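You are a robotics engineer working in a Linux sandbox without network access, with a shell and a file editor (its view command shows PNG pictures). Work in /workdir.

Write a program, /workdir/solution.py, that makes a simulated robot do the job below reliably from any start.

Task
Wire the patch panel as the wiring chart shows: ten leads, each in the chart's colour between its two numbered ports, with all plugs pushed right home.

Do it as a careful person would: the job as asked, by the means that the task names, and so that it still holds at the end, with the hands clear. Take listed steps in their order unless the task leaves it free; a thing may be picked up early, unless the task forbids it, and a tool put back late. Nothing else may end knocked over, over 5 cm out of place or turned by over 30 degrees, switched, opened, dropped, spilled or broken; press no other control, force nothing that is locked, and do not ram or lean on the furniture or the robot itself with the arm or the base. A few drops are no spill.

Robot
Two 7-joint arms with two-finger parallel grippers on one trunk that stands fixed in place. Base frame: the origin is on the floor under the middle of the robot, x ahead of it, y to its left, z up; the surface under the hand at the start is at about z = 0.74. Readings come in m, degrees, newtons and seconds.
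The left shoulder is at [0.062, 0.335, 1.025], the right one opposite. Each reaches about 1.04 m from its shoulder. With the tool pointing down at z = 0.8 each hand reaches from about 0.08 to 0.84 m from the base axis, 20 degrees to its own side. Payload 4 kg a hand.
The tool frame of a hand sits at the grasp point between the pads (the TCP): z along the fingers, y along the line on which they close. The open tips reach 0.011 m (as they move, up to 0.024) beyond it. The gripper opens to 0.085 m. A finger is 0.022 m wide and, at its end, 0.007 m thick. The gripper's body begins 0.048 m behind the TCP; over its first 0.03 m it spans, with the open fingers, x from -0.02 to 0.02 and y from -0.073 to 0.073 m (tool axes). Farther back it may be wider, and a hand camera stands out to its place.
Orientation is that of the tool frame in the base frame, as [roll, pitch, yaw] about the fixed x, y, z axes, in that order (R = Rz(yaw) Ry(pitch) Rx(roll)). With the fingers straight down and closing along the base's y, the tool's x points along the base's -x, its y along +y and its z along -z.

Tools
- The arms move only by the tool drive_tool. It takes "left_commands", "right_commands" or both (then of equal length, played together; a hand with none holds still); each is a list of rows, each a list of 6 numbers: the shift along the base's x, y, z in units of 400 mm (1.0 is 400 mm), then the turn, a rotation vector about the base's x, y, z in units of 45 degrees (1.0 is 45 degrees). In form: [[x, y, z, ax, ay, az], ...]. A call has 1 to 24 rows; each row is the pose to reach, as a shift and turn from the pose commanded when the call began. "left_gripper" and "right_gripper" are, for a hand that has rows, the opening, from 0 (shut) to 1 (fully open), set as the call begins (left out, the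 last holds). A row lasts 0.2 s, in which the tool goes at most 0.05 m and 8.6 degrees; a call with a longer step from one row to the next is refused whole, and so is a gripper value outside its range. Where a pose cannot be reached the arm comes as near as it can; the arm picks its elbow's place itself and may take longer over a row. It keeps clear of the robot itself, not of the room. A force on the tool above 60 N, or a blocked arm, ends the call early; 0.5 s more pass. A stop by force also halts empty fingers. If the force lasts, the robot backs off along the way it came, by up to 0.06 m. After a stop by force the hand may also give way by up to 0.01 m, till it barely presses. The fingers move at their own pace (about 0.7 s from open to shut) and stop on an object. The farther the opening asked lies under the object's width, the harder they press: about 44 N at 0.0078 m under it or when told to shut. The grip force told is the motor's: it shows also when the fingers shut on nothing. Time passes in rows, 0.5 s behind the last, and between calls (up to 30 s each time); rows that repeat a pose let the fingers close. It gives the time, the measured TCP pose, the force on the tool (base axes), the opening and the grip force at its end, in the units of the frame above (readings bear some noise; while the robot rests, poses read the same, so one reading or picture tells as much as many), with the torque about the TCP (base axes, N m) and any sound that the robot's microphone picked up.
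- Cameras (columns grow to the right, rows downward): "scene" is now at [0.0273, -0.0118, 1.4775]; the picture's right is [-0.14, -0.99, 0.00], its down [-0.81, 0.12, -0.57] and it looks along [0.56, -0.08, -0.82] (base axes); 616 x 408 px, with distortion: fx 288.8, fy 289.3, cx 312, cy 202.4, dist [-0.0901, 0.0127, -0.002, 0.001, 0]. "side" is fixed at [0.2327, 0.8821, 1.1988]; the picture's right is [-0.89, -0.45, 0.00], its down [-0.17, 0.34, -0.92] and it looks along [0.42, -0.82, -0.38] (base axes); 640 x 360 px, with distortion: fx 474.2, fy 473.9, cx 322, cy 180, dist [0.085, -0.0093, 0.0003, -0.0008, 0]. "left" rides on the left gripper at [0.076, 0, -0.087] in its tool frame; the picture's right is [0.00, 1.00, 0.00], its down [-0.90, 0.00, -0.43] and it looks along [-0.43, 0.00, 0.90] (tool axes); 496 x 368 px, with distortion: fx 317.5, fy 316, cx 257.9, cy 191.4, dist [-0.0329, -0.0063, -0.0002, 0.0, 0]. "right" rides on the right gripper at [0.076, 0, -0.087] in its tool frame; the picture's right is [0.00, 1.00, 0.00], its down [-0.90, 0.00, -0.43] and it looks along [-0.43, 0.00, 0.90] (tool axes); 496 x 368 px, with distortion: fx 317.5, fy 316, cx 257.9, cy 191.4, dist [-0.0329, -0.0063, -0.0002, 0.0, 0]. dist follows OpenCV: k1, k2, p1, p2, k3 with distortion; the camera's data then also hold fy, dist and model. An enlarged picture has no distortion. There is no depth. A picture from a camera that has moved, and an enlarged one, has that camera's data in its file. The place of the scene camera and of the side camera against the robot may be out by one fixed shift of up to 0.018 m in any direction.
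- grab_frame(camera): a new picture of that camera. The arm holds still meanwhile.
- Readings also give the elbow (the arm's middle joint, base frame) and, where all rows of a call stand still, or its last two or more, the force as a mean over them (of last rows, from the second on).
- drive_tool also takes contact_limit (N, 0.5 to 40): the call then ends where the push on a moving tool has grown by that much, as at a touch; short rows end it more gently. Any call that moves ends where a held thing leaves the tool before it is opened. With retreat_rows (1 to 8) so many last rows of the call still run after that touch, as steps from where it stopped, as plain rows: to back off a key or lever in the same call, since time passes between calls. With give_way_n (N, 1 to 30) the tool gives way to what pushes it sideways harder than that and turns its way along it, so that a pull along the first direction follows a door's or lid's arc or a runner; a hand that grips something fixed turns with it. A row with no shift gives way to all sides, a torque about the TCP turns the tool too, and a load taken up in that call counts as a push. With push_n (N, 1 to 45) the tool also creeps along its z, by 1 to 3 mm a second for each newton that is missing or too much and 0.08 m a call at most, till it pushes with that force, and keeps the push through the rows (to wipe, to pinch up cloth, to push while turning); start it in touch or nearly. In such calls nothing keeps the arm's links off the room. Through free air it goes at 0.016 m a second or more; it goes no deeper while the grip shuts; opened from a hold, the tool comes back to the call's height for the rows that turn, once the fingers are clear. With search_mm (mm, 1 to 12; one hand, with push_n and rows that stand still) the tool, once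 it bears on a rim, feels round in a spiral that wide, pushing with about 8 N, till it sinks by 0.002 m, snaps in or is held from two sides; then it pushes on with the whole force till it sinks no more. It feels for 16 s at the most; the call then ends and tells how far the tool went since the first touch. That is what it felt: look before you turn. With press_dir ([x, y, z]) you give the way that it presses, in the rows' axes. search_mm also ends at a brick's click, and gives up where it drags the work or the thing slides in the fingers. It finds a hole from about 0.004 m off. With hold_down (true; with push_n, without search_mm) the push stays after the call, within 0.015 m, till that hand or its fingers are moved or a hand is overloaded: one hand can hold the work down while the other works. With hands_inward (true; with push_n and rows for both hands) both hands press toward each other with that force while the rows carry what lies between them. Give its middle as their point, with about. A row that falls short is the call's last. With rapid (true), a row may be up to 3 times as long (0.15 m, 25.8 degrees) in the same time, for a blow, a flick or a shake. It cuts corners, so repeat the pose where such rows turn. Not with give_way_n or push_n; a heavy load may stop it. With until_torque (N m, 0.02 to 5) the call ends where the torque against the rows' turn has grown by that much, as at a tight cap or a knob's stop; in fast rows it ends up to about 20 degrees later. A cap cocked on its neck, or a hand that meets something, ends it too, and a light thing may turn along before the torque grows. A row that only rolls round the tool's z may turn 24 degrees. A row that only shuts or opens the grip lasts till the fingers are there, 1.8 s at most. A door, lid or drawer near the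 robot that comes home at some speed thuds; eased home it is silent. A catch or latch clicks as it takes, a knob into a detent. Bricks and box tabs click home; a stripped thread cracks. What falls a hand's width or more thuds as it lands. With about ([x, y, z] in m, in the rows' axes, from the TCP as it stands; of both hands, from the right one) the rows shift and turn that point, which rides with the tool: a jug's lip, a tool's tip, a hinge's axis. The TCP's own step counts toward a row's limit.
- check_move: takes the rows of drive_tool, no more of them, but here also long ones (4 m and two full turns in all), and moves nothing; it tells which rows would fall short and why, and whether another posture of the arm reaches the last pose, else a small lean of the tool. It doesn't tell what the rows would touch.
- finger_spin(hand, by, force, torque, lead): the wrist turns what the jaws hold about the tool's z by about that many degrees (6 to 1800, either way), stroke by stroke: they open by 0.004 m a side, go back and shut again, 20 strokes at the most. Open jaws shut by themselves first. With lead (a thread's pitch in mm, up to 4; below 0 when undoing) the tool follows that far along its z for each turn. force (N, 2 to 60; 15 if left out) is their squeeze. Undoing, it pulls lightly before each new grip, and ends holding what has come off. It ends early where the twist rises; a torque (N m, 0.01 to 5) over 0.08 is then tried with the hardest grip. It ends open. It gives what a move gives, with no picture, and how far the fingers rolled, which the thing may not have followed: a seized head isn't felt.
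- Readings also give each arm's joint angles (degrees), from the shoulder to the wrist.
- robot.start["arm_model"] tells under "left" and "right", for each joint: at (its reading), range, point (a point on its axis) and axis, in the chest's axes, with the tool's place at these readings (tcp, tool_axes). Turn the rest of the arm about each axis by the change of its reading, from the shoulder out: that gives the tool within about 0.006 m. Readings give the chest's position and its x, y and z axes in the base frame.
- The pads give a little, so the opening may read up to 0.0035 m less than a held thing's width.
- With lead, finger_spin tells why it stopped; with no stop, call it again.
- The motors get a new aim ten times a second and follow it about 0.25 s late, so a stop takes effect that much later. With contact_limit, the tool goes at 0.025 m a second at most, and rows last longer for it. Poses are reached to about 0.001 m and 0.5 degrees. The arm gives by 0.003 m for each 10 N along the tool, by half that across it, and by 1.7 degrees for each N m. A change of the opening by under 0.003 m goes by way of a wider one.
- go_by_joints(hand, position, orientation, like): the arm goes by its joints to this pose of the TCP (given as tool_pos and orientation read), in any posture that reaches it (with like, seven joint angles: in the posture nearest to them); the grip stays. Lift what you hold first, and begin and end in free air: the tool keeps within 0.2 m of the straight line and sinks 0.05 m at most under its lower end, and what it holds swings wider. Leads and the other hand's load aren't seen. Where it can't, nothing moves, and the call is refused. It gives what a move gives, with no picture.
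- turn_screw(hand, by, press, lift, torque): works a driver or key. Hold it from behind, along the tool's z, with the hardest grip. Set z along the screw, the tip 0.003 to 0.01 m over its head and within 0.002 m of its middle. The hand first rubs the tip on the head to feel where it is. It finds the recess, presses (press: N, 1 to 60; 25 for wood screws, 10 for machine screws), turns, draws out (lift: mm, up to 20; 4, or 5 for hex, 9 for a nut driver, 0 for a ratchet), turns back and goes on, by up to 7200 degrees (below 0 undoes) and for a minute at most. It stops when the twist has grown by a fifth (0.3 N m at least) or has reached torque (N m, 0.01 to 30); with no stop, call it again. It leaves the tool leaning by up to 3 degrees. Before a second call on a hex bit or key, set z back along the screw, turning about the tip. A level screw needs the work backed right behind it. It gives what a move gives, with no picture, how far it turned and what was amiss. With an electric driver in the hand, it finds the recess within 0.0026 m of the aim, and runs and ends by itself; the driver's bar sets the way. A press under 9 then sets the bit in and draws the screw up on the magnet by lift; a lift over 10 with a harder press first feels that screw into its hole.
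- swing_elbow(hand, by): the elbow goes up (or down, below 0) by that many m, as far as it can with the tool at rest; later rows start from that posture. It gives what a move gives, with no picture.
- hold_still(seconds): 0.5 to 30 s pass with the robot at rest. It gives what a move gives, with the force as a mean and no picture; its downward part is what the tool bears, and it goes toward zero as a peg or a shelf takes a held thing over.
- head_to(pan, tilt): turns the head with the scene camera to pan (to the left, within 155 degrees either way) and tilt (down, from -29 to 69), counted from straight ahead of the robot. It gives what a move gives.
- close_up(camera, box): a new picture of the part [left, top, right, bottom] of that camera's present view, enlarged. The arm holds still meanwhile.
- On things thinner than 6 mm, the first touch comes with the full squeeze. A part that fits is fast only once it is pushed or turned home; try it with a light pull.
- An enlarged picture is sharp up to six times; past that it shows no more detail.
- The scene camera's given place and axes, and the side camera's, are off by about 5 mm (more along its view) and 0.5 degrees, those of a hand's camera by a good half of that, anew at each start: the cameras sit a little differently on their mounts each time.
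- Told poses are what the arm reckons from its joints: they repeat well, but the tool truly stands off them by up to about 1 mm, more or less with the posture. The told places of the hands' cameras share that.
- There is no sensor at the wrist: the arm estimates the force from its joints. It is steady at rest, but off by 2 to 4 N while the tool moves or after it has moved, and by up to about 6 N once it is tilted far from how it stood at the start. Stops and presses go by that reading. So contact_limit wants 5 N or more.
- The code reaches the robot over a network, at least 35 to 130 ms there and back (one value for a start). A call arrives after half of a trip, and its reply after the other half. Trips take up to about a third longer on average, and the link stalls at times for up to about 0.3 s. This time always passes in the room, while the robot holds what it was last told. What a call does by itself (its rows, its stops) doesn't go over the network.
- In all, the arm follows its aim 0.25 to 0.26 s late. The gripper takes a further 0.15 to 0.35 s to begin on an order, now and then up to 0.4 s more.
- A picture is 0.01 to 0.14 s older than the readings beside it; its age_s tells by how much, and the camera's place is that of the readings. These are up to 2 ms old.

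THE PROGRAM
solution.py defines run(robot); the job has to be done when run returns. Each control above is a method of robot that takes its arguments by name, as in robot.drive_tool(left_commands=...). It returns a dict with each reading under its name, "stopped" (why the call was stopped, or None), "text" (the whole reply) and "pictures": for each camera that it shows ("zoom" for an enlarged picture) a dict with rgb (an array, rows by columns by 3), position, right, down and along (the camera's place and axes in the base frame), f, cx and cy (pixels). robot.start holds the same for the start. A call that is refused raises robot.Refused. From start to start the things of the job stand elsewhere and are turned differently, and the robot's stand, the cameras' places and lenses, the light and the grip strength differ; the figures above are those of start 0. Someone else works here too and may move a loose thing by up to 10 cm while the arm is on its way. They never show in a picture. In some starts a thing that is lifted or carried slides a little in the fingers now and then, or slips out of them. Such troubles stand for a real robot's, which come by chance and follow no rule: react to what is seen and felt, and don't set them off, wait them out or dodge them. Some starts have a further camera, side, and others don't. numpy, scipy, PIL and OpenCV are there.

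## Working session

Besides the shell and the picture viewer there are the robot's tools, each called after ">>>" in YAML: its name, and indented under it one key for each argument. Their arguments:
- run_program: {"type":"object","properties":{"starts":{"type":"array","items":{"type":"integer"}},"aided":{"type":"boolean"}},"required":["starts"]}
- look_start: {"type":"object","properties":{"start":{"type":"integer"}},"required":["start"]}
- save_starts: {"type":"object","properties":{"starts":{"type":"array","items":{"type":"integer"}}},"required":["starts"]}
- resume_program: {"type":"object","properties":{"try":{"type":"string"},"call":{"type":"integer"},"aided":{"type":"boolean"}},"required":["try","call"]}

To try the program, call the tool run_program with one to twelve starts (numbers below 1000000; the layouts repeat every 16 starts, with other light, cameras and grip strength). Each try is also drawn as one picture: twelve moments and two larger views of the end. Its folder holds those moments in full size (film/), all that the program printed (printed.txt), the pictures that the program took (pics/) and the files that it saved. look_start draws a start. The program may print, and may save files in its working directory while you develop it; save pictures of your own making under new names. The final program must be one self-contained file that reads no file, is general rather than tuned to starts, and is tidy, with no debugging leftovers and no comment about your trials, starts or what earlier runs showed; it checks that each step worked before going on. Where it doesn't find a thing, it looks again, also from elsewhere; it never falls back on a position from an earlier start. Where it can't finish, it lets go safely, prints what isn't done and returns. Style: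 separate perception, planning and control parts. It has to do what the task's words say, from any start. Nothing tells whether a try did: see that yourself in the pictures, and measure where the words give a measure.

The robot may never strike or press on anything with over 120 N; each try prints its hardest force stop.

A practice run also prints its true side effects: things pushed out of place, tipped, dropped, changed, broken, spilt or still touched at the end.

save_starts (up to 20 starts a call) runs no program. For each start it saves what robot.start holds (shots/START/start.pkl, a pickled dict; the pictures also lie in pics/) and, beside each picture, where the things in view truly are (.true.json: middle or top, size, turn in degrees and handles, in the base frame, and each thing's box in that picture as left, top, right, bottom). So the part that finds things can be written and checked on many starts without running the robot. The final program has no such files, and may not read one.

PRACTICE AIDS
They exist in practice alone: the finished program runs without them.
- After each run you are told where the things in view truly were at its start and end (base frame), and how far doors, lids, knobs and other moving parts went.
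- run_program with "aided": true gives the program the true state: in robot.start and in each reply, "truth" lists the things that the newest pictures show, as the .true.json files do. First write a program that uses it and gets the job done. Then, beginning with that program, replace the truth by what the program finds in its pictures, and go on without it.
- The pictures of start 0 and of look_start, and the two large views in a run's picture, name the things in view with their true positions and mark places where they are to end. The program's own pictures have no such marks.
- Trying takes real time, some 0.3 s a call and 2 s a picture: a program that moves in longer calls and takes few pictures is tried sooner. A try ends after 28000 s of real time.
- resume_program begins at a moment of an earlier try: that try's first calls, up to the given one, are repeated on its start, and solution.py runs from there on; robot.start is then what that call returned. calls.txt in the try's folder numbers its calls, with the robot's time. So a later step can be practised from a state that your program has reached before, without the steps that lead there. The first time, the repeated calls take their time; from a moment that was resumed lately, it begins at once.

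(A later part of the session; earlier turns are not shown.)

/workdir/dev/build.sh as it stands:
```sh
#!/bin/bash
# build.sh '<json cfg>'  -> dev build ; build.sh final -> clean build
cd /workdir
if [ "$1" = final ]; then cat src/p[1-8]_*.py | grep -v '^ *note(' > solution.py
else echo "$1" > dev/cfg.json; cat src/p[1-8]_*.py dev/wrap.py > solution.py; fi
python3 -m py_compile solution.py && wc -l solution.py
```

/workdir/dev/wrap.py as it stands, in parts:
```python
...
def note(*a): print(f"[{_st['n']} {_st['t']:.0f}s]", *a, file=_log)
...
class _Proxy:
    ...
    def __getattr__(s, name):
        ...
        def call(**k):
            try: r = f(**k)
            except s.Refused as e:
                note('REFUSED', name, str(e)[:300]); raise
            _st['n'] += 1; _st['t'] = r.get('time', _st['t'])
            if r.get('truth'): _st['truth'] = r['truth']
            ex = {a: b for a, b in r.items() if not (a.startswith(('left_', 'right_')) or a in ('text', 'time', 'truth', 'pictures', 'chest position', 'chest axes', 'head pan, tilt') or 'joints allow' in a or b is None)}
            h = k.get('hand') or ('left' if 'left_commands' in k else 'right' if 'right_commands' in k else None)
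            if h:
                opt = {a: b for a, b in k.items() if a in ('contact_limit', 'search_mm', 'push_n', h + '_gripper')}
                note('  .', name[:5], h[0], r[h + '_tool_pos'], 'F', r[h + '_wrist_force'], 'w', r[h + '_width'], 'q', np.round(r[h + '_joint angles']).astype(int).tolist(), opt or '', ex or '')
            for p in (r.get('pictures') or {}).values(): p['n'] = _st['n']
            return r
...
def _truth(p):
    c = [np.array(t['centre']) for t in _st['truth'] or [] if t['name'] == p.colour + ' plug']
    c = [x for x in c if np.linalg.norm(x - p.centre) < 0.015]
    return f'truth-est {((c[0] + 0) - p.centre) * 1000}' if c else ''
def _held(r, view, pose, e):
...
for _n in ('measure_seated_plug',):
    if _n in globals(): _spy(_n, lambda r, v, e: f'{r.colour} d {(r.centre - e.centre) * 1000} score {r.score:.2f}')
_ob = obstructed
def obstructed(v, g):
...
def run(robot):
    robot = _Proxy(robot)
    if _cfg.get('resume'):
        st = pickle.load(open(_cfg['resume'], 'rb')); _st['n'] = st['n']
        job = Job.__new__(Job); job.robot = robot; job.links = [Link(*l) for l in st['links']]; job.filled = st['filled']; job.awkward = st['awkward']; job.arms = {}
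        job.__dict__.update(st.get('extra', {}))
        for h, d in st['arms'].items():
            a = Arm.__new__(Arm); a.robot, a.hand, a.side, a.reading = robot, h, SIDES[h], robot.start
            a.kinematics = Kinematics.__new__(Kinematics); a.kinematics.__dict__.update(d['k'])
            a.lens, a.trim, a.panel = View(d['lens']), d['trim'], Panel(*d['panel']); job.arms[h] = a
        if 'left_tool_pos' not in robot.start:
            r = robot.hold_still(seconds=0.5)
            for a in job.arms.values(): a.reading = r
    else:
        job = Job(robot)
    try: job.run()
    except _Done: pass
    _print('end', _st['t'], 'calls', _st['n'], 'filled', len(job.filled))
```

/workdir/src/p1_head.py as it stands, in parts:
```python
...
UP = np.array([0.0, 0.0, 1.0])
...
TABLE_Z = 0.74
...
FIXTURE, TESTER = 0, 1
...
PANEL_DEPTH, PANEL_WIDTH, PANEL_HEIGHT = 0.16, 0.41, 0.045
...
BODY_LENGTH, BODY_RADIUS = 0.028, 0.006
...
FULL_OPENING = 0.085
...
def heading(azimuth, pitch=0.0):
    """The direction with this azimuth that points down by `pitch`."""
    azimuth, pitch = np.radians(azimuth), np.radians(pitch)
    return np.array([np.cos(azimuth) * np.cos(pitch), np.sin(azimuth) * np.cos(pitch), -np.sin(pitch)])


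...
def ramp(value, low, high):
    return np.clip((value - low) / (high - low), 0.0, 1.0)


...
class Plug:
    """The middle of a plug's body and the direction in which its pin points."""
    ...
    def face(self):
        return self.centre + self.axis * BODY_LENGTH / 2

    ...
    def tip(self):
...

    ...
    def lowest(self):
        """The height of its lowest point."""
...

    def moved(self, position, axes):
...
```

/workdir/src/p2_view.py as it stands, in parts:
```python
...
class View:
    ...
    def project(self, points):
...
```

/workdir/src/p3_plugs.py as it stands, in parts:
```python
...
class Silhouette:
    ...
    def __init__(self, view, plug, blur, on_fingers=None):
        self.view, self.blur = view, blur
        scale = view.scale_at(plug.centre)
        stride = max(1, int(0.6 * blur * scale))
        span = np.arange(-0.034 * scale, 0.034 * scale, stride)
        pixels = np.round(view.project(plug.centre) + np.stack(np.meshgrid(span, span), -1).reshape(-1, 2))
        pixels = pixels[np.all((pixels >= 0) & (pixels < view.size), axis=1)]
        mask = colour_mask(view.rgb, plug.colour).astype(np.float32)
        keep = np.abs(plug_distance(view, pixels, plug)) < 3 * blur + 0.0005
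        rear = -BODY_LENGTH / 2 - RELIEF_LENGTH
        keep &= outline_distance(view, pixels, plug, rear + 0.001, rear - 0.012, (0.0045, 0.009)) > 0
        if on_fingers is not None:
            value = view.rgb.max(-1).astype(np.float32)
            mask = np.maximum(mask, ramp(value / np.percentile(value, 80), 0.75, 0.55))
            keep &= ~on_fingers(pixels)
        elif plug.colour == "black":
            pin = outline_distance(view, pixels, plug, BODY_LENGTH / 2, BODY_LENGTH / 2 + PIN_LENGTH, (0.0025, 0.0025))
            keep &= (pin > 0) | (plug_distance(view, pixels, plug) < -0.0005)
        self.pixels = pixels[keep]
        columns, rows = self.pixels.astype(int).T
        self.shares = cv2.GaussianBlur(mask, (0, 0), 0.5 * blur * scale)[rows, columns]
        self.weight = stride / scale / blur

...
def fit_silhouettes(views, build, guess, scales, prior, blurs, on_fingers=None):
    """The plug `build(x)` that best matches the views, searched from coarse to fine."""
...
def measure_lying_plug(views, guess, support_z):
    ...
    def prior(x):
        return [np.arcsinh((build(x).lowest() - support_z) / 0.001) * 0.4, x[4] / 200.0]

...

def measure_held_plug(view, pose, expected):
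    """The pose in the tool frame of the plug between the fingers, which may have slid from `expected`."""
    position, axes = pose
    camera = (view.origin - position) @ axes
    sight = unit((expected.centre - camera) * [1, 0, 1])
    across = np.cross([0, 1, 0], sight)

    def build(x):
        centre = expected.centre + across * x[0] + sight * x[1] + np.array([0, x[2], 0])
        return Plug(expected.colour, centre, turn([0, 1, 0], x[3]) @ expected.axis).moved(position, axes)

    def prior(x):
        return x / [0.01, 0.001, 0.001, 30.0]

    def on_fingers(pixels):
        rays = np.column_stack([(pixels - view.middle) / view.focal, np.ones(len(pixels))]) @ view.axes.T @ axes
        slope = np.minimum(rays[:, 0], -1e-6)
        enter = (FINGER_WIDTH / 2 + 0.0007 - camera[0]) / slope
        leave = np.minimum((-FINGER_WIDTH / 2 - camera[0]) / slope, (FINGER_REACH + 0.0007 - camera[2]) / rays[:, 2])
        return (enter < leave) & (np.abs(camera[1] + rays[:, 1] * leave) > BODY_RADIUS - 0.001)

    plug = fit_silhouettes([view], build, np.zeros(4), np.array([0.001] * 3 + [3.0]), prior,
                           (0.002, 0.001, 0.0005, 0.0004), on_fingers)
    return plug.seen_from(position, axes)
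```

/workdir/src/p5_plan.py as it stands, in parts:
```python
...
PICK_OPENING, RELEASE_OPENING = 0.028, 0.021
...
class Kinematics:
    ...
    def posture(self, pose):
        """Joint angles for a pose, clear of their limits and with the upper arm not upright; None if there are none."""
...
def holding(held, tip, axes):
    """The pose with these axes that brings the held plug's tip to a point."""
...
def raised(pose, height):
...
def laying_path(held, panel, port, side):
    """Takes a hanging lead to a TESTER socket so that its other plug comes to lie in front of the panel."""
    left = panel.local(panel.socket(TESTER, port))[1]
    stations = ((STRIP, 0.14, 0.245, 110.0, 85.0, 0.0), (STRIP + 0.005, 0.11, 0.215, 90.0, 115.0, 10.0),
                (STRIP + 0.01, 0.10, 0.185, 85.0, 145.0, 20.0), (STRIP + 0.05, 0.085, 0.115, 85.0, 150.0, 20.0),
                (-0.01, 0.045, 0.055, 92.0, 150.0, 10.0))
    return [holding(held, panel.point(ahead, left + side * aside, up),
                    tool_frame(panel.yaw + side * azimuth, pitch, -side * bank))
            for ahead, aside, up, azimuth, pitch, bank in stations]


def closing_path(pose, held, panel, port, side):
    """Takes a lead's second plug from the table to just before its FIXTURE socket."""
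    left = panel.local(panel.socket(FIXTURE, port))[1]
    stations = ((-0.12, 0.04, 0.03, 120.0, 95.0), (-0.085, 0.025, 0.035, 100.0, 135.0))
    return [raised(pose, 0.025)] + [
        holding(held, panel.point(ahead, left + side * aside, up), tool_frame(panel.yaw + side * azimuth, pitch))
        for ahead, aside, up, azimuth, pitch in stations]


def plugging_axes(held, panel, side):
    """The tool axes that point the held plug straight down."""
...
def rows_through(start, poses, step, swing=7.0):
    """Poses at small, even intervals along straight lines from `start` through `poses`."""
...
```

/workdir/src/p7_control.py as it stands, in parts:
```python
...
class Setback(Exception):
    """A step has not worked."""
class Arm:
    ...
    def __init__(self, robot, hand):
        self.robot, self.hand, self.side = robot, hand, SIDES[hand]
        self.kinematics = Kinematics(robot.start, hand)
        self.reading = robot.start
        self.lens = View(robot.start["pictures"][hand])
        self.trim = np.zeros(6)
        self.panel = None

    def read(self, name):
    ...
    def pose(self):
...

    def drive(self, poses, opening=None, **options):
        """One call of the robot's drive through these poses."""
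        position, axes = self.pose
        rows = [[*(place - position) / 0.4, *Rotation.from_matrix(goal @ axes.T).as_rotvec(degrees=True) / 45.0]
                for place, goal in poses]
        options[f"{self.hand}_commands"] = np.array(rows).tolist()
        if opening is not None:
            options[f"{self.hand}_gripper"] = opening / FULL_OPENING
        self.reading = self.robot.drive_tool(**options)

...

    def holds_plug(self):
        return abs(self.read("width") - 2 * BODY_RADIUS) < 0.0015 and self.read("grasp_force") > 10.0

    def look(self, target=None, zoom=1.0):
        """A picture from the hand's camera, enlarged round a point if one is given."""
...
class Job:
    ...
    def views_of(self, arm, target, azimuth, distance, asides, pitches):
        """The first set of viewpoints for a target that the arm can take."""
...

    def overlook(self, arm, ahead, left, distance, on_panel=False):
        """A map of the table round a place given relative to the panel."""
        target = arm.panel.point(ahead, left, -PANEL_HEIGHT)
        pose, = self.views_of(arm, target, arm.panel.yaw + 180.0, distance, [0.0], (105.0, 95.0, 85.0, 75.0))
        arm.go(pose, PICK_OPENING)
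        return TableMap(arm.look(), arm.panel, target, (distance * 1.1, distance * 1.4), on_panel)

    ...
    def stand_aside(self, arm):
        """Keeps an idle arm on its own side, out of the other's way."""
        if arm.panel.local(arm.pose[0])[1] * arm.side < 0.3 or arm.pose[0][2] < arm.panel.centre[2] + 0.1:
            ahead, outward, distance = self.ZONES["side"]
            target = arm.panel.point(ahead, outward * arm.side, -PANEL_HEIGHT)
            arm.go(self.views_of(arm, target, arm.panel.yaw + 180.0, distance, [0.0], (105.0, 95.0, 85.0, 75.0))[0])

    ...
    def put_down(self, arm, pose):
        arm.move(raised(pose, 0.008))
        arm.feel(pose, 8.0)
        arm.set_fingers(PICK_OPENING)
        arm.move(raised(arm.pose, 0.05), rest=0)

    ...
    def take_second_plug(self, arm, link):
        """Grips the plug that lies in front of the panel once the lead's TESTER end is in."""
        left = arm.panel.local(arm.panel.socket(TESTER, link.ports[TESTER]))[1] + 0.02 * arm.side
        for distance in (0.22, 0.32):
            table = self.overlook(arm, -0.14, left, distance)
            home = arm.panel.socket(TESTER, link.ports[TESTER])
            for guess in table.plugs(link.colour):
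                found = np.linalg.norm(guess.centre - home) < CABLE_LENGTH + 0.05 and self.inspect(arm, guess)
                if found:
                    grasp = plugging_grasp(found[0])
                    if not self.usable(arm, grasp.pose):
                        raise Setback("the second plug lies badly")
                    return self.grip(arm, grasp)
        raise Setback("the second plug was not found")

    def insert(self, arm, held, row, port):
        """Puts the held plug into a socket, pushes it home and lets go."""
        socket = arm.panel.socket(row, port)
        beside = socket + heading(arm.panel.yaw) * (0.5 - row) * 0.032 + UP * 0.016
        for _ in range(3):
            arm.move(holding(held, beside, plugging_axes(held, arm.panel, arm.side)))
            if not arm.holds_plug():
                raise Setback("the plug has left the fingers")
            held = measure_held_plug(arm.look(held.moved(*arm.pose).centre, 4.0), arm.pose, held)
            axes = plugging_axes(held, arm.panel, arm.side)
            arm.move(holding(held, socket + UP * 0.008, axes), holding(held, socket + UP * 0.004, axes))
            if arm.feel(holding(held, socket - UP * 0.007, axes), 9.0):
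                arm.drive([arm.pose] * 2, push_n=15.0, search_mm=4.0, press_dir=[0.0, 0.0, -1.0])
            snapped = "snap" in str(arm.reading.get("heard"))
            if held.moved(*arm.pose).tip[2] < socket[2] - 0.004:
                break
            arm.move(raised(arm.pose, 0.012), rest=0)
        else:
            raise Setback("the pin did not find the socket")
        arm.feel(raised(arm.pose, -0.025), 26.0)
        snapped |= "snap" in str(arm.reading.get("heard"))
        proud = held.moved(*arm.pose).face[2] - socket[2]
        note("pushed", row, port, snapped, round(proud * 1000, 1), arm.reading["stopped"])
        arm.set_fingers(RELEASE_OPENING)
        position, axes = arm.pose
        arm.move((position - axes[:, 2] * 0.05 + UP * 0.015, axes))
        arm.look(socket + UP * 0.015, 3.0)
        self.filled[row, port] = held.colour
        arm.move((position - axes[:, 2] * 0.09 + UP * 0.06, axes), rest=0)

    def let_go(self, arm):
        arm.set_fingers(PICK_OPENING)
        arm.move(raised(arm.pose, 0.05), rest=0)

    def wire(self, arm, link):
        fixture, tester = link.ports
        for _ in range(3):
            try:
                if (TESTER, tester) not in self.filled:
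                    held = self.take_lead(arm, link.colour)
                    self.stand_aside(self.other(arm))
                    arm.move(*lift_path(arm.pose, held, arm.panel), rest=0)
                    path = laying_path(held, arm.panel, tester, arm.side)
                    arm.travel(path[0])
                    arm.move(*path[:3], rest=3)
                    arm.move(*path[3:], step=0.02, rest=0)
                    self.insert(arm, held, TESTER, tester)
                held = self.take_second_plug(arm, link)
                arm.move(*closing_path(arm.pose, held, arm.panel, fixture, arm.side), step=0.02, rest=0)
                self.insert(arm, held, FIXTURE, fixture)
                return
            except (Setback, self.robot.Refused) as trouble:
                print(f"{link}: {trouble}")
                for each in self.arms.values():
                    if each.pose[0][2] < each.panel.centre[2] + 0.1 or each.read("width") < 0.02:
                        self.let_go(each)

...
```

```bash
cd /workdir; python3 - <<'E'
s=open('src/p3_plugs.py').read()
s=s.replace("""            value = view.rgb.max(-1).astype(np.float32)
            mask = np.maximum(mask, ramp(value / np.percentile(value, 80), 0.75, 0.55))
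            keep &= ~on_fingers(pixels)
""","""            # In the shade between the fingers a plug has no colour; it is only darker than the backdrop.
            shade = int(view.project(plug.centre - plug.axis * 0.008)[1])
            value = view.rgb.max(-1).astype(np.float32)
            dark = ramp(value / np.percentile(value, 80), 0.75, 0.55)
            mask[max(shade, 0):] = np.maximum(mask, dark)[max(shade, 0):]
            keep &= ~on_fingers(pixels) | ((pixels[:, 1] < shade) & (plug.colour != "black"))
""")
s=s.replace("""        return [np.arcsinh((build(x).lowest() - support_z) / 0.001) * 0.4, x[4] / 200.0]""",
"""        gap = (build(x).lowest() - support_z) / 0.001
        return [1.5 * gap if gap < 0 else 0.5 * np.arcsinh(3 * gap), x[4] / 200.0]""")
s=s.replace("""def measure_held_plug(""",'''def measure_seated_plug(view, expected):
    """The plug that stands in a socket; its score is low if there is none."""
    def build(x):
        return Plug(expected.colour, expected.centre + UP * x[0] + view.axes[:, 0] * x[1], expected.axis)

    return fit_silhouettes([view], build, np.zeros(2), np.full(2, 0.001), lambda x: x / [0.01, 0.002], (0.002, 0.001, 0.0005))


def measure_held_plug(''')
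open('src/p3_plugs.py','w').write(s)

s=open('src/p7_control.py').read()
s=s.replace("""        self.trim = np.zeros(6)
        self.panel = None
""","""        self.aim = self.pose
        self.trim = np.zeros(6)
        self.panel = None
""")
a=s.index('    def drive('); b=s.index('    def holds_plug')
s=s[:a]+'''    def note_arrival(self, pose):
        """Keeps track of the pose that the arm is told to hold: the next rows count from it."""
        arrived = not self.reading["stopped"] and np.linalg.norm(self.pose[0] - pose[0]) < 0.003
        self.aim = pose if arrived else self.pose
        return arrived

    def drive(self, poses, opening=None, **options):
        """One call of the robot's drive through these poses; True if it ended at the last."""
        position, axes = self.aim
        rows = [[*(place - position) / 0.4, *Rotation.from_matrix(goal @ axes.T).as_rotvec(degrees=True) / 45.0]
                for place, goal in poses]
        options[f"{self.hand}_commands"] = np.array(rows).tolist()
        if opening is not None:
            options[f"{self.hand}_gripper"] = opening / FULL_OPENING
        self.reading = self.robot.drive_tool(**options)
        return self.note_arrival(poses[-1])

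    def check_stop(self):
        if self.reading["stopped"]:
            raise Setback(f"the {self.hand} arm was stopped ({self.reading['stopped'].split(';')[0]})")

    def move(self, *poses, opening=None, step=0.03, rest=1):
        """Moves through free air along straight lines."""
        rows = rows_through(self.aim, list(poses), step) + [poses[-1]] * rest
        for first in range(0, len(rows), 24):
            part = rows[first:first + 24]
            if not self.drive(part, opening):
                self.check_stop()
                self.drive(rows_through(self.aim, part[-1:], step)[:24])
                self.check_stop()
            if np.linalg.norm(self.pose[0] - part[-1][0]) > 0.012:
                raise Setback(f"the {self.hand} arm fell short of its aim")

    def travel(self, pose):
        """Moves by the joints, high above the work, into a posture with room to move on."""
        joints = self.kinematics.posture(pose)
        like = {} if joints is None else {"like": joints.tolist()}
        self.reading = self.robot.go_by_joints(
            hand=self.hand, position=pose[0].tolist(),
            orientation=Rotation.from_matrix(pose[1]).as_euler("xyz", degrees=True).tolist(), **like)
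        self.note_arrival(pose)
        self.check_stop()

    def rise(self, height):
        if self.aim[0][2] < height - 0.005:
            self.move(raised(self.aim, height - self.aim[0][2]), rest=0)

    def go(self, pose, opening=None):
        """Goes straight to a pose that is near, or else up, across and down."""
        joints = self.kinematics.posture(pose)
        if (joints is None or np.abs(joints - self.read("joint angles")).max() > 35.0
                or np.linalg.norm((pose[0] - self.aim[0])[:2]) > 0.1):
            height = TABLE_Z + PANEL_HEIGHT + 0.125
            self.rise(height)
            self.travel(raised(pose, max(0.0, height - pose[0][2])))
        self.move(pose, opening=opening)

    def feel(self, pose, limit):
        """Moves slowly towards a pose until something resists; True if it did."""
        return not self.drive(rows_through(self.aim, [pose], 0.004)[:24], contact_limit=limit)

    def press(self, force, **options):
        """Pushes straight down with this force; True if something snapped."""
        self.drive([self.aim] * 4, push_n=force, press_dir=[0.0, 0.0, -1.0], **options)
        self.aim = self.pose
        note(self.reading["text"][:0], {k: v for k, v in self.reading.items() if "mean" in k})
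        return "snap" in str(self.reading.get("heard"))

    def set_fingers(self, opening):
        self.drive([self.aim], opening)

'''+s[b:]
a=s.index('    def insert('); b=s.index('    def let_go')
s=s[:a]+'''    def insert(self, arm, held, row, port):
        """Puts the held plug into a socket, pushes it home and lets go."""
        socket = arm.panel.socket(row, port)
        blank = socket - heading(arm.panel.yaw) * (0.045 if row == TESTER else 0.055)
        blank = blank + heading(arm.panel.yaw + 90.0) * 0.015 * arm.side + UP * 0.025
        for _ in range(3):
            arm.move(holding(held, blank, plugging_axes(held, arm.panel, arm.side)))
            if not arm.holds_plug():
                raise Setback("the plug has left the fingers")
            held = measure_held_plug(arm.look(held.moved(*arm.pose).centre, 4.0), arm.pose, held)
            axes = plugging_axes(held, arm.panel, arm.side)
            arm.move(holding(held, socket + UP * 0.014, axes), holding(held, socket + UP * 0.004, axes), step=0.02)
            miss = (arm.pose[0] - arm.aim[0]) * [1, 1, 0]
            note("miss", miss * 1000)
            snapped = False
            if arm.feel(holding(held, socket - UP * 0.007, axes), 9.0):
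                snapped = arm.press(15.0, search_mm=4.0)
            if held.moved(*arm.pose).tip[2] < socket[2] - 0.004:
                break
            arm.move(raised(arm.aim, 0.02), rest=0)
        else:
            raise Setback("the pin did not find the socket")
        snapped |= arm.press(26.0)
        self.filled[row, port] = held.colour
        proud = held.moved(*arm.pose).face[2] - socket[2]
        note("pushed", row, port, snapped, round(proud * 1000, 1), (held.moved(*arm.pose).tip - socket)[:2] * 1000)
        arm.set_fingers(RELEASE_OPENING)
        position, axes = arm.pose
        arm.move((position - axes[:, 2] * 0.05 + UP * 0.015, axes))
        measure_seated_plug(arm.look(socket + UP * 0.015, 3.0), Plug(held.colour, socket + UP * BODY_LENGTH / 2, -UP))
        arm.move((position - axes[:, 2] * 0.09 + UP * 0.06, axes), rest=0)

'''+s[b:]
s=s.replace("""    def overlook(self, arm, ahead, left, distance, on_panel=False):""","""    def overlook(self, arm, ahead, left, distance, on_panel=False, azimuth=180.0):""")
s=s.replace("pose, = self.views_of(arm, target, arm.panel.yaw + 180.0, distance, [0.0], (105.0, 95.0, 85.0, 75.0))","pose, = self.views_of(arm, target, arm.panel.yaw + azimuth, distance, [0.0], (100.0, 90.0, 80.0, 70.0))")
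s=s.replace("[0.0], (105.0, 95.0, 85.0, 75.0))[0])","[0.0], (100.0, 90.0, 80.0, 70.0))[0])")
s=s.replace("table = self.overlook(arm, -0.14, left, distance)","table = self.overlook(arm, -0.14, left, distance, azimuth=145.0 * arm.side)")
s=s.replace("[1] + 0.02 * arm.side","[1] + 0.03 * arm.side")
s=s.replace("raised(arm.pose, 0.05)","raised(arm.aim, 0.05)")
s=s.replace("""        fixture, tester = link.ports
""","""        fixture, tester = link.ports
        self.awkward = []
""")
open('src/p7_control.py','w').write(s)
s=open('src/p5_plan.py').read()
s=s.replace("((-0.12, 0.04, 0.03, 120.0, 95.0), (-0.085, 0.025, 0.035, 100.0, 135.0))","((-0.125, 0.04, 0.02, 120.0, 100.0), (-0.11, 0.025, 0.025, 102.0, 135.0))")
s=s.replace("(-0.01, 0.045, 0.055, 92.0, 150.0, 10.0))","(-0.025, 0.05, 0.06, 92.0, 150.0, 10.0))")
open('src/p5_plan.py','w').write(s)
s=open('dev/wrap.py').read()
s=s.replace("a.lens, a.trim,","a.aim = a.pose if 'left_tool_pos' in robot.start else None; a.lens, a.trim,").replace("a.reading = r\n","a.reading = r; a.aim = a.pose\n")
s=s.replace("((c[0] + 0) - p.centre)","(c[0] - p.centre - p.axis * 0.002)")
s=s.replace("score {r.score:.2f}')\n_ob","score {r.score:.2f} ' + _truth(e))\n_ob")
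s=s.replace("or 'joints allow' in a","or 'joints allow' in a or a.startswith('stopped in')")
s=s.replace("opt or '', ex or '')","opt or '', str(ex or '').replace(\"the force on the tool changed by as much as was asked; the commanded pose now lies on the row's line, as far along as the tool got\", 'LIMIT'))")
open('dev/wrap.py','w').write(s)
E
cat > dev/sum.sh <<'E'
#!/bin/bash
# compact view of a run's log
grep -v ' \. ' $1/log.txt | grep -v -e '\] plugs' -e 'obstructed False' -e "mean force" -e '\] miss' -e '\]  {}' | sed -e 's/measure_//' -e 's/_plug//' -e 's/ cpu.*//' -e 's/  */ /g' | cut -c1-${2:-150}
E
chmod +x dev/sum.sh; dev/build.sh '{"scene":1}'
```

```text
1296 solution.py
```

>>> run_program:
  starts: [0,3,11,12]
  aided: true

```text
start 0: the program ran to its end; ended at 973 s after 591 calls; force stops 0; side effects: none; picture: runs/012_start0/film.png
truly, at the start (base frame, m): red patch lead middle [0.598, -0.266, 0.743]; red plug middle [0.744, -0.276, 0.746], turned -97.0 degrees; red plug middle [0.454, -0.24, 0.746], turned -97.0 degrees; blue patch lead middle [0.638, 0.359, 0.743]; blue plug middle [0.781, 0.387, 0.746], turned -76.0 degrees; blue plug middle [0.498, 0.316, 0.746], turned -76.0 degrees; yellow patch lead middle [0.577, -0.495, 0.743]; yellow plug middle [0.723, -0.488, 0.746], turned -91.0 degrees; yellow plug middle [0.431, -0.485, 0.746], turned -91.0 degrees; black patch lead middle [0.597, 0.213, 0.743]; black plug middle [0.743, 0.215, 0.746], turned -86.0 degrees; black plug middle [0.452, 0.194, 0.746], turned -86.0 degrees; green patch lead middle [0.542, -0.364, 0.744]; green plug middle [0.662, -0.299, 0.746], turned -47.0 degrees; green plug middle [0.403, -0.351, 0.746], turned -103.0 degrees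; red patch lead middle [0.649, 0.433, 0.743]
truly, at the end (base frame, m): red patch lead middle [0.581, -0.017, 0.854]; red plug middle [0.533, -0.036, 0.797], turned 150.0 degrees; red plug middle [0.623, -0.068, 0.8], turned -18.0 degrees; blue patch lead middle [0.586, -0.087, 0.82]; blue plug middle [0.623, -0.132, 0.797], turned 103.0 degrees; blue plug middle [0.533, -0.1, 0.797], turned -132.0 degrees; yellow patch lead middle [0.571, 0.046, 0.862]; yellow plug middle [0.533, 0.06, 0.797], turned 41.0 degrees; yellow plug middle [0.623, 0.092, 0.797], turned 133.0 degrees; black patch lead middle [0.585, -0.012, 0.841]; black plug middle [0.533, 0.028, 0.797], turned 65.0 degrees; black plug middle [0.623, 0.028, 0.798], turned -160.0 degrees; green patch lead middle [0.582, -0.126, 0.851]; green plug middle [0.533, -0.164, 0.797], turned 133.0 degrees; green plug middle [0.623, -0.164, 0.797], turned -21.0 degrees; red patch lead middle [0.592, 0.103, 0.85]
blue lead, TESTER 10 to FIXTURE 9: it found no way there; nothing moved
end 972.6 calls 590 filled 20

start 3: the program ran to its end; ended at 923 s after 574 calls; force stops 0; side effects: none; picture: runs/012_start3/film.png
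truly, at the start (base frame, m): red patch lead middle [0.518, -0.152, 0.743]; red plug middle [0.662, -0.176, 0.746], turned -102.0 degrees; red plug middle [0.381, -0.104, 0.746], turned -109.0 degrees; blue patch lead middle [0.563, 0.426, 0.743]; blue plug middle [0.708, 0.409, 0.746], turned -93.0 degrees; blue plug middle [0.417, 0.426, 0.746], turned -93.0 degrees; yellow patch lead middle [0.554, -0.352, 0.743]; yellow plug middle [0.7, -0.355, 0.746], turned -94.0 degrees; yellow plug middle [0.409, -0.333, 0.746], turned -94.0 degrees; black patch lead middle [0.584, 0.348, 0.743]; black plug middle [0.729, 0.335, 0.746], turned -92.0 degrees; black plug middle [0.438, 0.34, 0.746], turned -87.0 degrees; green patch lead middle [0.605, -0.278, 0.743]; green plug middle [0.751, -0.264, 0.746], turned -88.0 degrees; green plug middle [0.459, -0.276, 0.746], turned -88.0 degrees; red patch lead middle [0.581, 0.549, 0.743]
truly, at the end (base frame, m): red patch lead middle [0.532, 0.082, 0.856]; red plug middle [0.483, 0.064, 0.797], turned 156.0 degrees; red plug middle [0.573, 0.032, 0.799], turned -19.0 degrees; blue patch lead middle [0.543, 0.023, 0.846]; blue plug middle [0.573, -0.032, 0.797], turned 118.0 degrees; blue plug middle [0.483, 0.0, 0.797], turned -51.0 degrees; yellow patch lead middle [0.49, 0.165, 0.802]; yellow plug middle [0.377, 0.214, 0.749], turned 58.0 degrees; yellow plug middle [0.573, 0.192, 0.797], turned 124.0 degrees; black patch lead middle [0.535, 0.087, 0.838]; black plug middle [0.483, 0.128, 0.797], turned 79.0 degrees; black plug middle [0.573, 0.128, 0.797], turned -170.0 degrees; green patch lead middle [0.533, -0.026, 0.852]; green plug middle [0.483, -0.064, 0.797], turned 121.0 degrees; green plug middle [0.573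, -0.064, 0.797], turned -19.0 degrees; red patch lead middle [0.539, 0.203, 0.85]
yellow lead, TESTER 3 to FIXTURE 4: the second plug lies badly
yellow lead, TESTER 3 to FIXTURE 4: the second plug lies badly
yellow lead, TESTER 3 to FIXTURE 4: the second plug lies badly
end 922.5 calls 574 filled 19

start 11: the program ran to its end; ended at 978 s after 580 calls; force stops 0; side effects: none; picture: runs/012_start11/film.png
truly, at the start (base frame, m): red patch lead middle [0.443, -0.216, 0.743]; red plug middle [0.589, -0.227, 0.746], turned -98.0 degrees; red plug middle [0.3, -0.188, 0.746], turned -98.0 degrees; blue patch lead middle [0.494, 0.379, 0.743]; blue plug middle [0.64, 0.369, 0.746], turned -91.0 degrees; blue plug middle [0.348, 0.373, 0.746], turned -91.0 degrees; yellow patch lead middle [0.509, -0.446, 0.743]; yellow plug middle [0.651, -0.41, 0.746], turned -79.0 degrees; yellow plug middle [0.364, -0.466, 0.746], turned -79.0 degrees; black patch lead middle [0.554, 0.316, 0.743]; black plug middle [0.699, 0.333, 0.746], turned -80.0 degrees; black plug middle [0.411, 0.282, 0.746], turned -80.0 degrees; green patch lead middle [0.551, -0.323, 0.743]; green plug middle [0.697, -0.332, 0.746], turned -96.0 degrees; green plug middle [0.407, -0.297, 0.746], turned -97.0 degrees; red patch lead middle [0.477, 0.505, 0.743]
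truly, at the end (base frame, m): red patch lead middle [0.481, 0.031, 0.856]; red plug middle [0.433, 0.014, 0.797], turned 157.0 degrees; red plug middle [0.523, -0.018, 0.797], turned -19.0 degrees; blue patch lead middle [0.481, 0.121, 0.854]; blue plug middle [0.433, 0.142, 0.797], turned 58.0 degrees; blue plug middle [0.523, 0.174, 0.797], turned -159.0 degrees; yellow patch lead middle [0.482, -0.106, 0.85]; yellow plug middle [0.433, -0.146, 0.797], turned 154.0 degrees; yellow plug middle [0.523, -0.146, 0.802], turned -16.0 degrees; black patch lead middle [0.486, 0.038, 0.844]; black plug middle [0.433, 0.078, 0.797], turned 27.0 degrees; black plug middle [0.523, 0.078, 0.797], turned -160.0 degrees; green patch lead middle [0.476, -0.076, 0.853]; green plug middle [0.433, -0.114, 0.797], turned 111.0 degrees; green plug middle [0.523, -0.114, 0.797], turned -12.0 degrees; red patch lead middle [0.492, 0.154, 0.85]
end 977.8 calls 580 filled 20

start 12: the program crashed; ended at 383 s after 220 calls; force stops 0; side effects: none; picture: runs/012_start12/film.png
truly, at the start (base frame, m): red patch lead middle [0.513, -0.075, 0.743]; red plug middle [0.659, -0.065, 0.746], turned -89.0 degrees; red plug middle [0.367, -0.068, 0.746], turned -89.0 degrees; blue patch lead middle [0.497, 0.526, 0.743]; blue plug middle [0.644, 0.525, 0.746], turned -87.0 degrees; blue plug middle [0.352, 0.51, 0.746], turned -87.0 degrees; yellow patch lead middle [0.563, -0.256, 0.743]; yellow plug middle [0.709, -0.259, 0.746], turned -94.0 degrees; yellow plug middle [0.418, -0.236, 0.746], turned -95.0 degrees; black patch lead middle [0.509, 0.404, 0.743]; black plug middle [0.654, 0.423, 0.746], turned -79.0 degrees; black plug middle [0.367, 0.368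, 0.746], turned -79.0 degrees; green patch lead middle [0.538, -0.165, 0.743]; green plug middle [0.684, -0.167, 0.746], turned -94.0 degrees; green plug middle [0.393, -0.146, 0.746], turned -94.0 degrees; red patch lead middle [0.609, 0.639, 0.743]
truly, at the end (base frame, m): red patch lead middle [0.532, 0.182, 0.856]; red plug middle [0.483, 0.164, 0.797], turned 154.0 degrees; red plug middle [0.573, 0.132, 0.797], turned -18.0 degrees; blue patch lead middle [0.441, 0.215, 0.782]; blue plug middle [0.38, 0.207, 0.748], turned -176.0 degrees; blue plug middle [0.405, 0.295, 0.756], turned -162.0 degrees; yellow patch lead middle [0.563, -0.256, 0.743]; yellow plug middle [0.709, -0.259, 0.746], turned -94.0 degrees; yellow plug middle [0.418, -0.236, 0.746], turned -95.0 degrees; black patch lead middle [0.509, 0.404, 0.743]; black plug middle [0.654, 0.423, 0.746], turned -79.0 degrees; black plug middle [0.367, 0.368, 0.746], turned -79.0 degrees; green patch lead middle [0.538, -0.165, 0.743]; green plug middle [0.684, -0.167, 0.746], turned -94.0 degrees; green plug middle [0.392, -0.147, 0.746], turned -94.0 degrees; red patch lead middle [0.609, 0.639, 0.743]
blue lead, TESTER 10 to FIXTURE 9: the right arm fell short of its aim
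Traceback (most recent call last):
  File "solution.py", line 1160, in wire
    arm.move(*lift_path(arm.pose, held, arm.panel), rest=0)
    ~~~~~~~~^^^^^^^^^^^^^^^^^^^^^^^^^^^^^^^^^^^^^^^^^^^^^^^
  File "solution.py", line 855, in move
    raise Setback(f"the {self.hand} arm fell short of its aim")
<run_path>.Setback: the right arm fell short of its aim

During handling of the above exception, another exception occurred:

Traceback (most recent call last):
  File "solution.py", line 1294, in run
    try: job.run()
         ~~~~~~~^^
  File "solution.py", line 1190, in run
    self.wire(self.arms[hand], link)
    ~~~~~~~~~^^^^^^^^^^^^^^^^^^^^^^^
  File "solution.py", line 1270, in _wire2
    _wire(s, arm, link)
    ~~~~~^^^^^^^^^^^^^^
  File "solution.py", line 1174, in wire
    self.let_go(each)
    ~~~~~~~~~~~^^^^^^
  File "solution.py", line 1150, in let_go
    arm.move(raised(arm.aim, 0.05), rest=0)
    ~~~~~~~~^^^^^^^^^^^^^^^^^^^^^^^^^^^^^^^
  File "solution.py", line 855, in move
    raise Setback(f"the {self.hand} arm fell short of its aim")
<run_path>.Setback: the right arm fell short of its aim
```

```bash
cd /workdir && ls && wc -l src/* && cat dev/build.sh dev/sum.sh && cat dev/wrap.py && cat dev/fits.py && cat dev/lib.py
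```

```text
__pycache__
dev
pics
runs
shots
solution.py
src
start0
viz
  157 src/p1_head.py
  193 src/p2_view.py
  227 src/p3_plugs.py
  216 src/p5_plan.py
  403 src/p7_control.py
 1196 total
#!/bin/bash
# build.sh '<json cfg>'  -> dev build ; build.sh final -> clean build
cd /workdir
if [ "$1" = final ]; then cat src/p[1-8]_*.py | grep -v '^ *note(' > solution.py
else echo "$1" > dev/cfg.json; cat src/p[1-8]_*.py dev/wrap.py > solution.py; fi
python3 -m py_compile solution.py && wc -l solution.py
#!/bin/bash
# compact view of a run's log
grep -v ' \. ' $1/log.txt | grep -v -e '\] plugs' -e 'obstructed False' -e "mean force" -e '\] miss' -e '\]  {}' | sed -e 's/measure_//' -e 's/_plug//' -e 's/ cpu.*//' -e 's/  */ /g' | cut -c1-${2:-150}


# ---------------- development wrapper (never part of the final file) ----------------
import os, pickle, json, time as _time, glob as _glob
np.set_printoptions(precision=4, suppress=True, linewidth=200)
_cfg = json.load(open('/workdir/dev/cfg.json'))
_log = open('log.txt', 'a', buffering=1)
_st = dict(n=0, t=0.0, pic=0, truth=None)
def note(*a): print(f"[{_st['n']} {_st['t']:.0f}s]", *a, file=_log)
_print = print
def print(*a, **k):
    _print(*a, **k)
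    if 'file' not in k: note('PRINT', *a)
class _Proxy:
    def __init__(s, r): s._r = r; s.start = r.start; s.Refused = r.Refused
    def __getattr__(s, name):
        f = getattr(s._r, name)
        def call(**k):
            try: r = f(**k)
            except s.Refused as e:
                note('REFUSED', name, str(e)[:300]); raise
            _st['n'] += 1; _st['t'] = r.get('time', _st['t'])
            if r.get('truth'): _st['truth'] = r['truth']
            ex = {a: b for a, b in r.items() if not (a.startswith(('left_', 'right_')) or a in ('text', 'time', 'truth', 'pictures', 'chest position', 'chest axes', 'head pan, tilt') or 'joints allow' in a or a.startswith('stopped in') or b is None)}
            h = k.get('hand') or ('left' if 'left_commands' in k else 'right' if 'right_commands' in k else None)
            if h:
                opt = {a: b for a, b in k.items() if a in ('contact_limit', 'search_mm', 'push_n', h + '_gripper')}
                note('  .', name[:5], h[0], r[h + '_tool_pos'], 'F', r[h + '_wrist_force'], 'w', r[h + '_width'], 'q', np.round(r[h + '_joint angles']).astype(int).tolist(), opt or '', str(ex or '').replace("the force on the tool changed by as much as was asked; the commanded pose now lies on the row's line, as far along as the tool got", 'LIMIT'))
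            for p in (r.get('pictures') or {}).values(): p['n'] = _st['n']
            return r
        return call
def _pack(v):
    if isinstance(v, View):
        p = {k: x for k, x in v.picture.items() if k != 'rgb'}; p['png'] = cv2.imencode('.png', v.rgb)[1]
        return ('VIEW', p, v.origin, v.axes)
    if isinstance(v, (Plug, Panel, Grasp)): return (type(v).__name__, {k: _pack(x) for k, x in v.__dict__.items()})
    if isinstance(v, (list, tuple)): return [_pack(x) for x in v]
    return v
def _spy(name, show):
    f = globals()[name]
    def g(*a):
        t = _time.process_time(); r = f(*a)
        pickle.dump(dict(args=_pack(a), out=_pack(r), truth=_st['truth']), open(f"{_st['n']:04d}_{name}.pkl", 'wb'))
        note(name, show(r, *a), f'cpu {_time.process_time() - t:.1f}'); return r
    globals()[name] = g
def _truth(p):
    c = [np.array(t['centre']) for t in _st['truth'] or [] if t['name'] == p.colour + ' plug']
    c = [x for x in c if np.linalg.norm(x - p.centre) < 0.015]
    return f'truth-est {(c[0] - p.centre - p.axis * 0.002) * 1000}' if c else ''
def _held(r, view, pose, e):
    n = np.cross([0, 1, 0], e.axis); d = (r.tip - e.tip) * 1000
    return f'{r.colour} score {r.score:.2f} dtip ax {d @ e.axis:.1f} n {d @ n:.1f} y {d[1]:.1f} rot {np.degrees(np.arcsin(r.axis @ n)):.1f} ' + _truth(r.moved(*pose))
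_spy('measure_lying_plug', lambda r, *a: f'{r.colour} {r.centre} az {r.azimuth:.0f} pitch {r.pitch:.0f} low {(r.lowest() - a[2]) * 1000:.1f} score {r.score:.2f} ' + _truth(r))
_spy('measure_held_plug', _held)
for _n in ('measure_seated_plug',):
    if _n in globals(): _spy(_n, lambda r, v, e: f'{r.colour} d {(r.centre - e.centre) * 1000} score {r.score:.2f} ' + _truth(e))
_ob = obstructed
def obstructed(v, g):
    r = _ob(v, g); note('obstructed', r); return r
_tm = TableMap.plugs
def _plugs(s, c):
    r = _tm(s, c); note('plugs', c, [(p.centre[:2].round(3).tolist(), round(p.azimuth), round(p.score, 2)) for p in r]); return r
TableMap.plugs = _plugs
_wire = Job.wire
class _Done(BaseException): pass
def _wire2(s, arm, link):
    st = dict(links=[(l.colour, l.ports) for l in s.links], filled=s.filled, awkward=s.awkward, n=_st['n'],
              extra={k: v for k, v in s.__dict__.items() if k in ('head',)},
              arms={h: dict(k=a.kinematics.__dict__, lens=a.lens.picture, trim=a.trim, panel=(a.panel.centre, a.panel.yaw)) for h, a in s.arms.items()})
    pickle.dump(st, open(f"ck_{_st['n']:04d}.pkl", 'wb'))
    note('=== WIRE', arm.hand, link, 'checkpoint', _st['n'])
    if _st.get('count', 0) >= _cfg.get('links', 99): raise _Done()
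    _st['count'] = _st.get('count', 0) + 1
    _wire(s, arm, link)
    if _cfg.get('scene'):
        sc = View(s.robot.grab_frame(camera='scene')['pictures']['scene'])
        close_up(s.robot, 'scene', sc.project(arm.panel.point(-0.02, 0, 0.02)), sc.size, 3.0)
Job.wire = _wire2
_cal = Job.calibrate
def _cal2(s, arm, rough):
    _cal(s, arm, rough); note('calibrated', arm.hand, arm.panel, arm.trim * 1000)
Job.calibrate = _cal2
def run(robot):
    robot = _Proxy(robot)
    if _cfg.get('resume'):
        st = pickle.load(open(_cfg['resume'], 'rb')); _st['n'] = st['n']
        job = Job.__new__(Job); job.robot = robot; job.links = [Link(*l) for l in st['links']]; job.filled = st['filled']; job.awkward = st['awkward']; job.arms = {}
        job.__dict__.update(st.get('extra', {}))
        for h, d in st['arms'].items():
            a = Arm.__new__(Arm); a.robot, a.hand, a.side, a.reading = robot, h, SIDES[h], robot.start
            a.kinematics = Kinematics.__new__(Kinematics); a.kinematics.__dict__.update(d['k'])
            a.aim = a.pose if 'left_tool_pos' in robot.start else None; a.lens, a.trim, a.panel = View(d['lens']), d['trim'], Panel(*d['panel']); job.arms[h] = a
        if 'left_tool_pos' not in robot.start:
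            r = robot.hold_still(seconds=0.5)
            for a in job.arms.values(): a.reading = r; a.aim = a.pose
    else:
        job = Job(robot)
    try: job.run()
    except _Done: pass
    _print('end', _st['t'], 'calls', _st['n'], 'filled', len(job.filled))
exec(open('/workdir/dev/lib.py').read())
cols=int(sys.argv[1]); ims=[];lab=[]
for f in sys.argv[2:]:
    a,o,_=rec(f); n=f.split('/')[-2][3:]+' '+os.path.basename(f)[:4]
    if 'lying' in f:
        for v in a[0]: ims.append(draw(v,o)); lab.append(f'{n} {o.score:.2f} p{o.pitch:.0f}')
    elif 'held' in f:
        ims.append(draw(a[0],o.moved(*a[1]),draw(a[0],a[2].moved(*a[1]),col=(0,255,255)))); lab.append(f'{n} {o.score:.2f}')
    else: ims.append(draw(a[0],o)); lab.append(f'{n} {o.score:.2f}')
sheet(ims,cols,min(496,1900//cols),labels=lab)
import sys,pickle,time,glob,os,json,numpy as np
for _f in sorted(glob.glob('/workdir/src/p[1-8]_*.py')): exec(compile(open(_f).read(),_f,'exec'))
np.set_printoptions(precision=4,suppress=True,linewidth=200)
def L(f):
    p=pickle.load(open(f,'rb'))
    if isinstance(p,dict) and 'png' in p: p['rgb']=cv2.imdecode(p.pop('png'),1)
    return p
def draw(view,plug,im=None,col=(255,0,255)):
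    im=view.rgb[...,::-1].copy() if im is None else im
    px=np.stack(np.meshgrid(np.arange(view.size[0]),np.arange(view.size[1])),-1).reshape(-1,2).astype(float)
    c=view.project(plug.centre); near=np.linalg.norm(px-c,axis=1)<0.04*view.scale_at(plug.centre)
    m=np.zeros(len(px),np.uint8); m[near]=plug_distance(view,px[near],plug)<0
    cv2.drawContours(im,cv2.findContours(m.reshape(im.shape[:2]),cv2.RETR_LIST,cv2.CHAIN_APPROX_NONE)[0],-1,col,1)
    cv2.circle(im,tuple(int(round(a)) for a in view.project(plug.tip)),2,col,-1); return im
def sheet(ims,cols,w=470,out='/workdir/viz/m.png',labels=None):
    o=[]
    for i,im in enumerate(ims):
        h=int(w*0.745); s=min(w/im.shape[1],h/im.shape[0])
        im=cv2.resize(im.astype(np.uint8),(int(im.shape[1]*s),int(im.shape[0]*s)),interpolation=cv2.INTER_AREA)
        c=np.zeros((h,w,3),np.uint8); c[:im.shape[0],:im.shape[1]]=im
        if labels: cv2.putText(c,str(labels[i]),(4,14),0,0.45,(255,0,255),1)
        o.append(c)
    while len(o)%cols: o.append(np.zeros_like(o[0]))
    cv2.imwrite(out,np.vstack([np.hstack(o[i:i+cols]) for i in range(0,len(o),cols)]))
def unpack(v):
    if isinstance(v,tuple) and len(v) and isinstance(v[0],str):
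        if v[0]=='VIEW':
            p=dict(v[1]); p['rgb']=cv2.imdecode(p.pop('png'),1); w=View(p); w.origin,w.axes=v[2],v[3]; return w
        return globals()[v[0]](**{k:unpack(x) for k,x in v[1].items()})
    if isinstance(v,list): return [unpack(x) for x in v]
    return v
def rec(f):
    d=pickle.load(open(f,'rb')); return unpack(d['args']),unpack(d['out']),d['truth']
```

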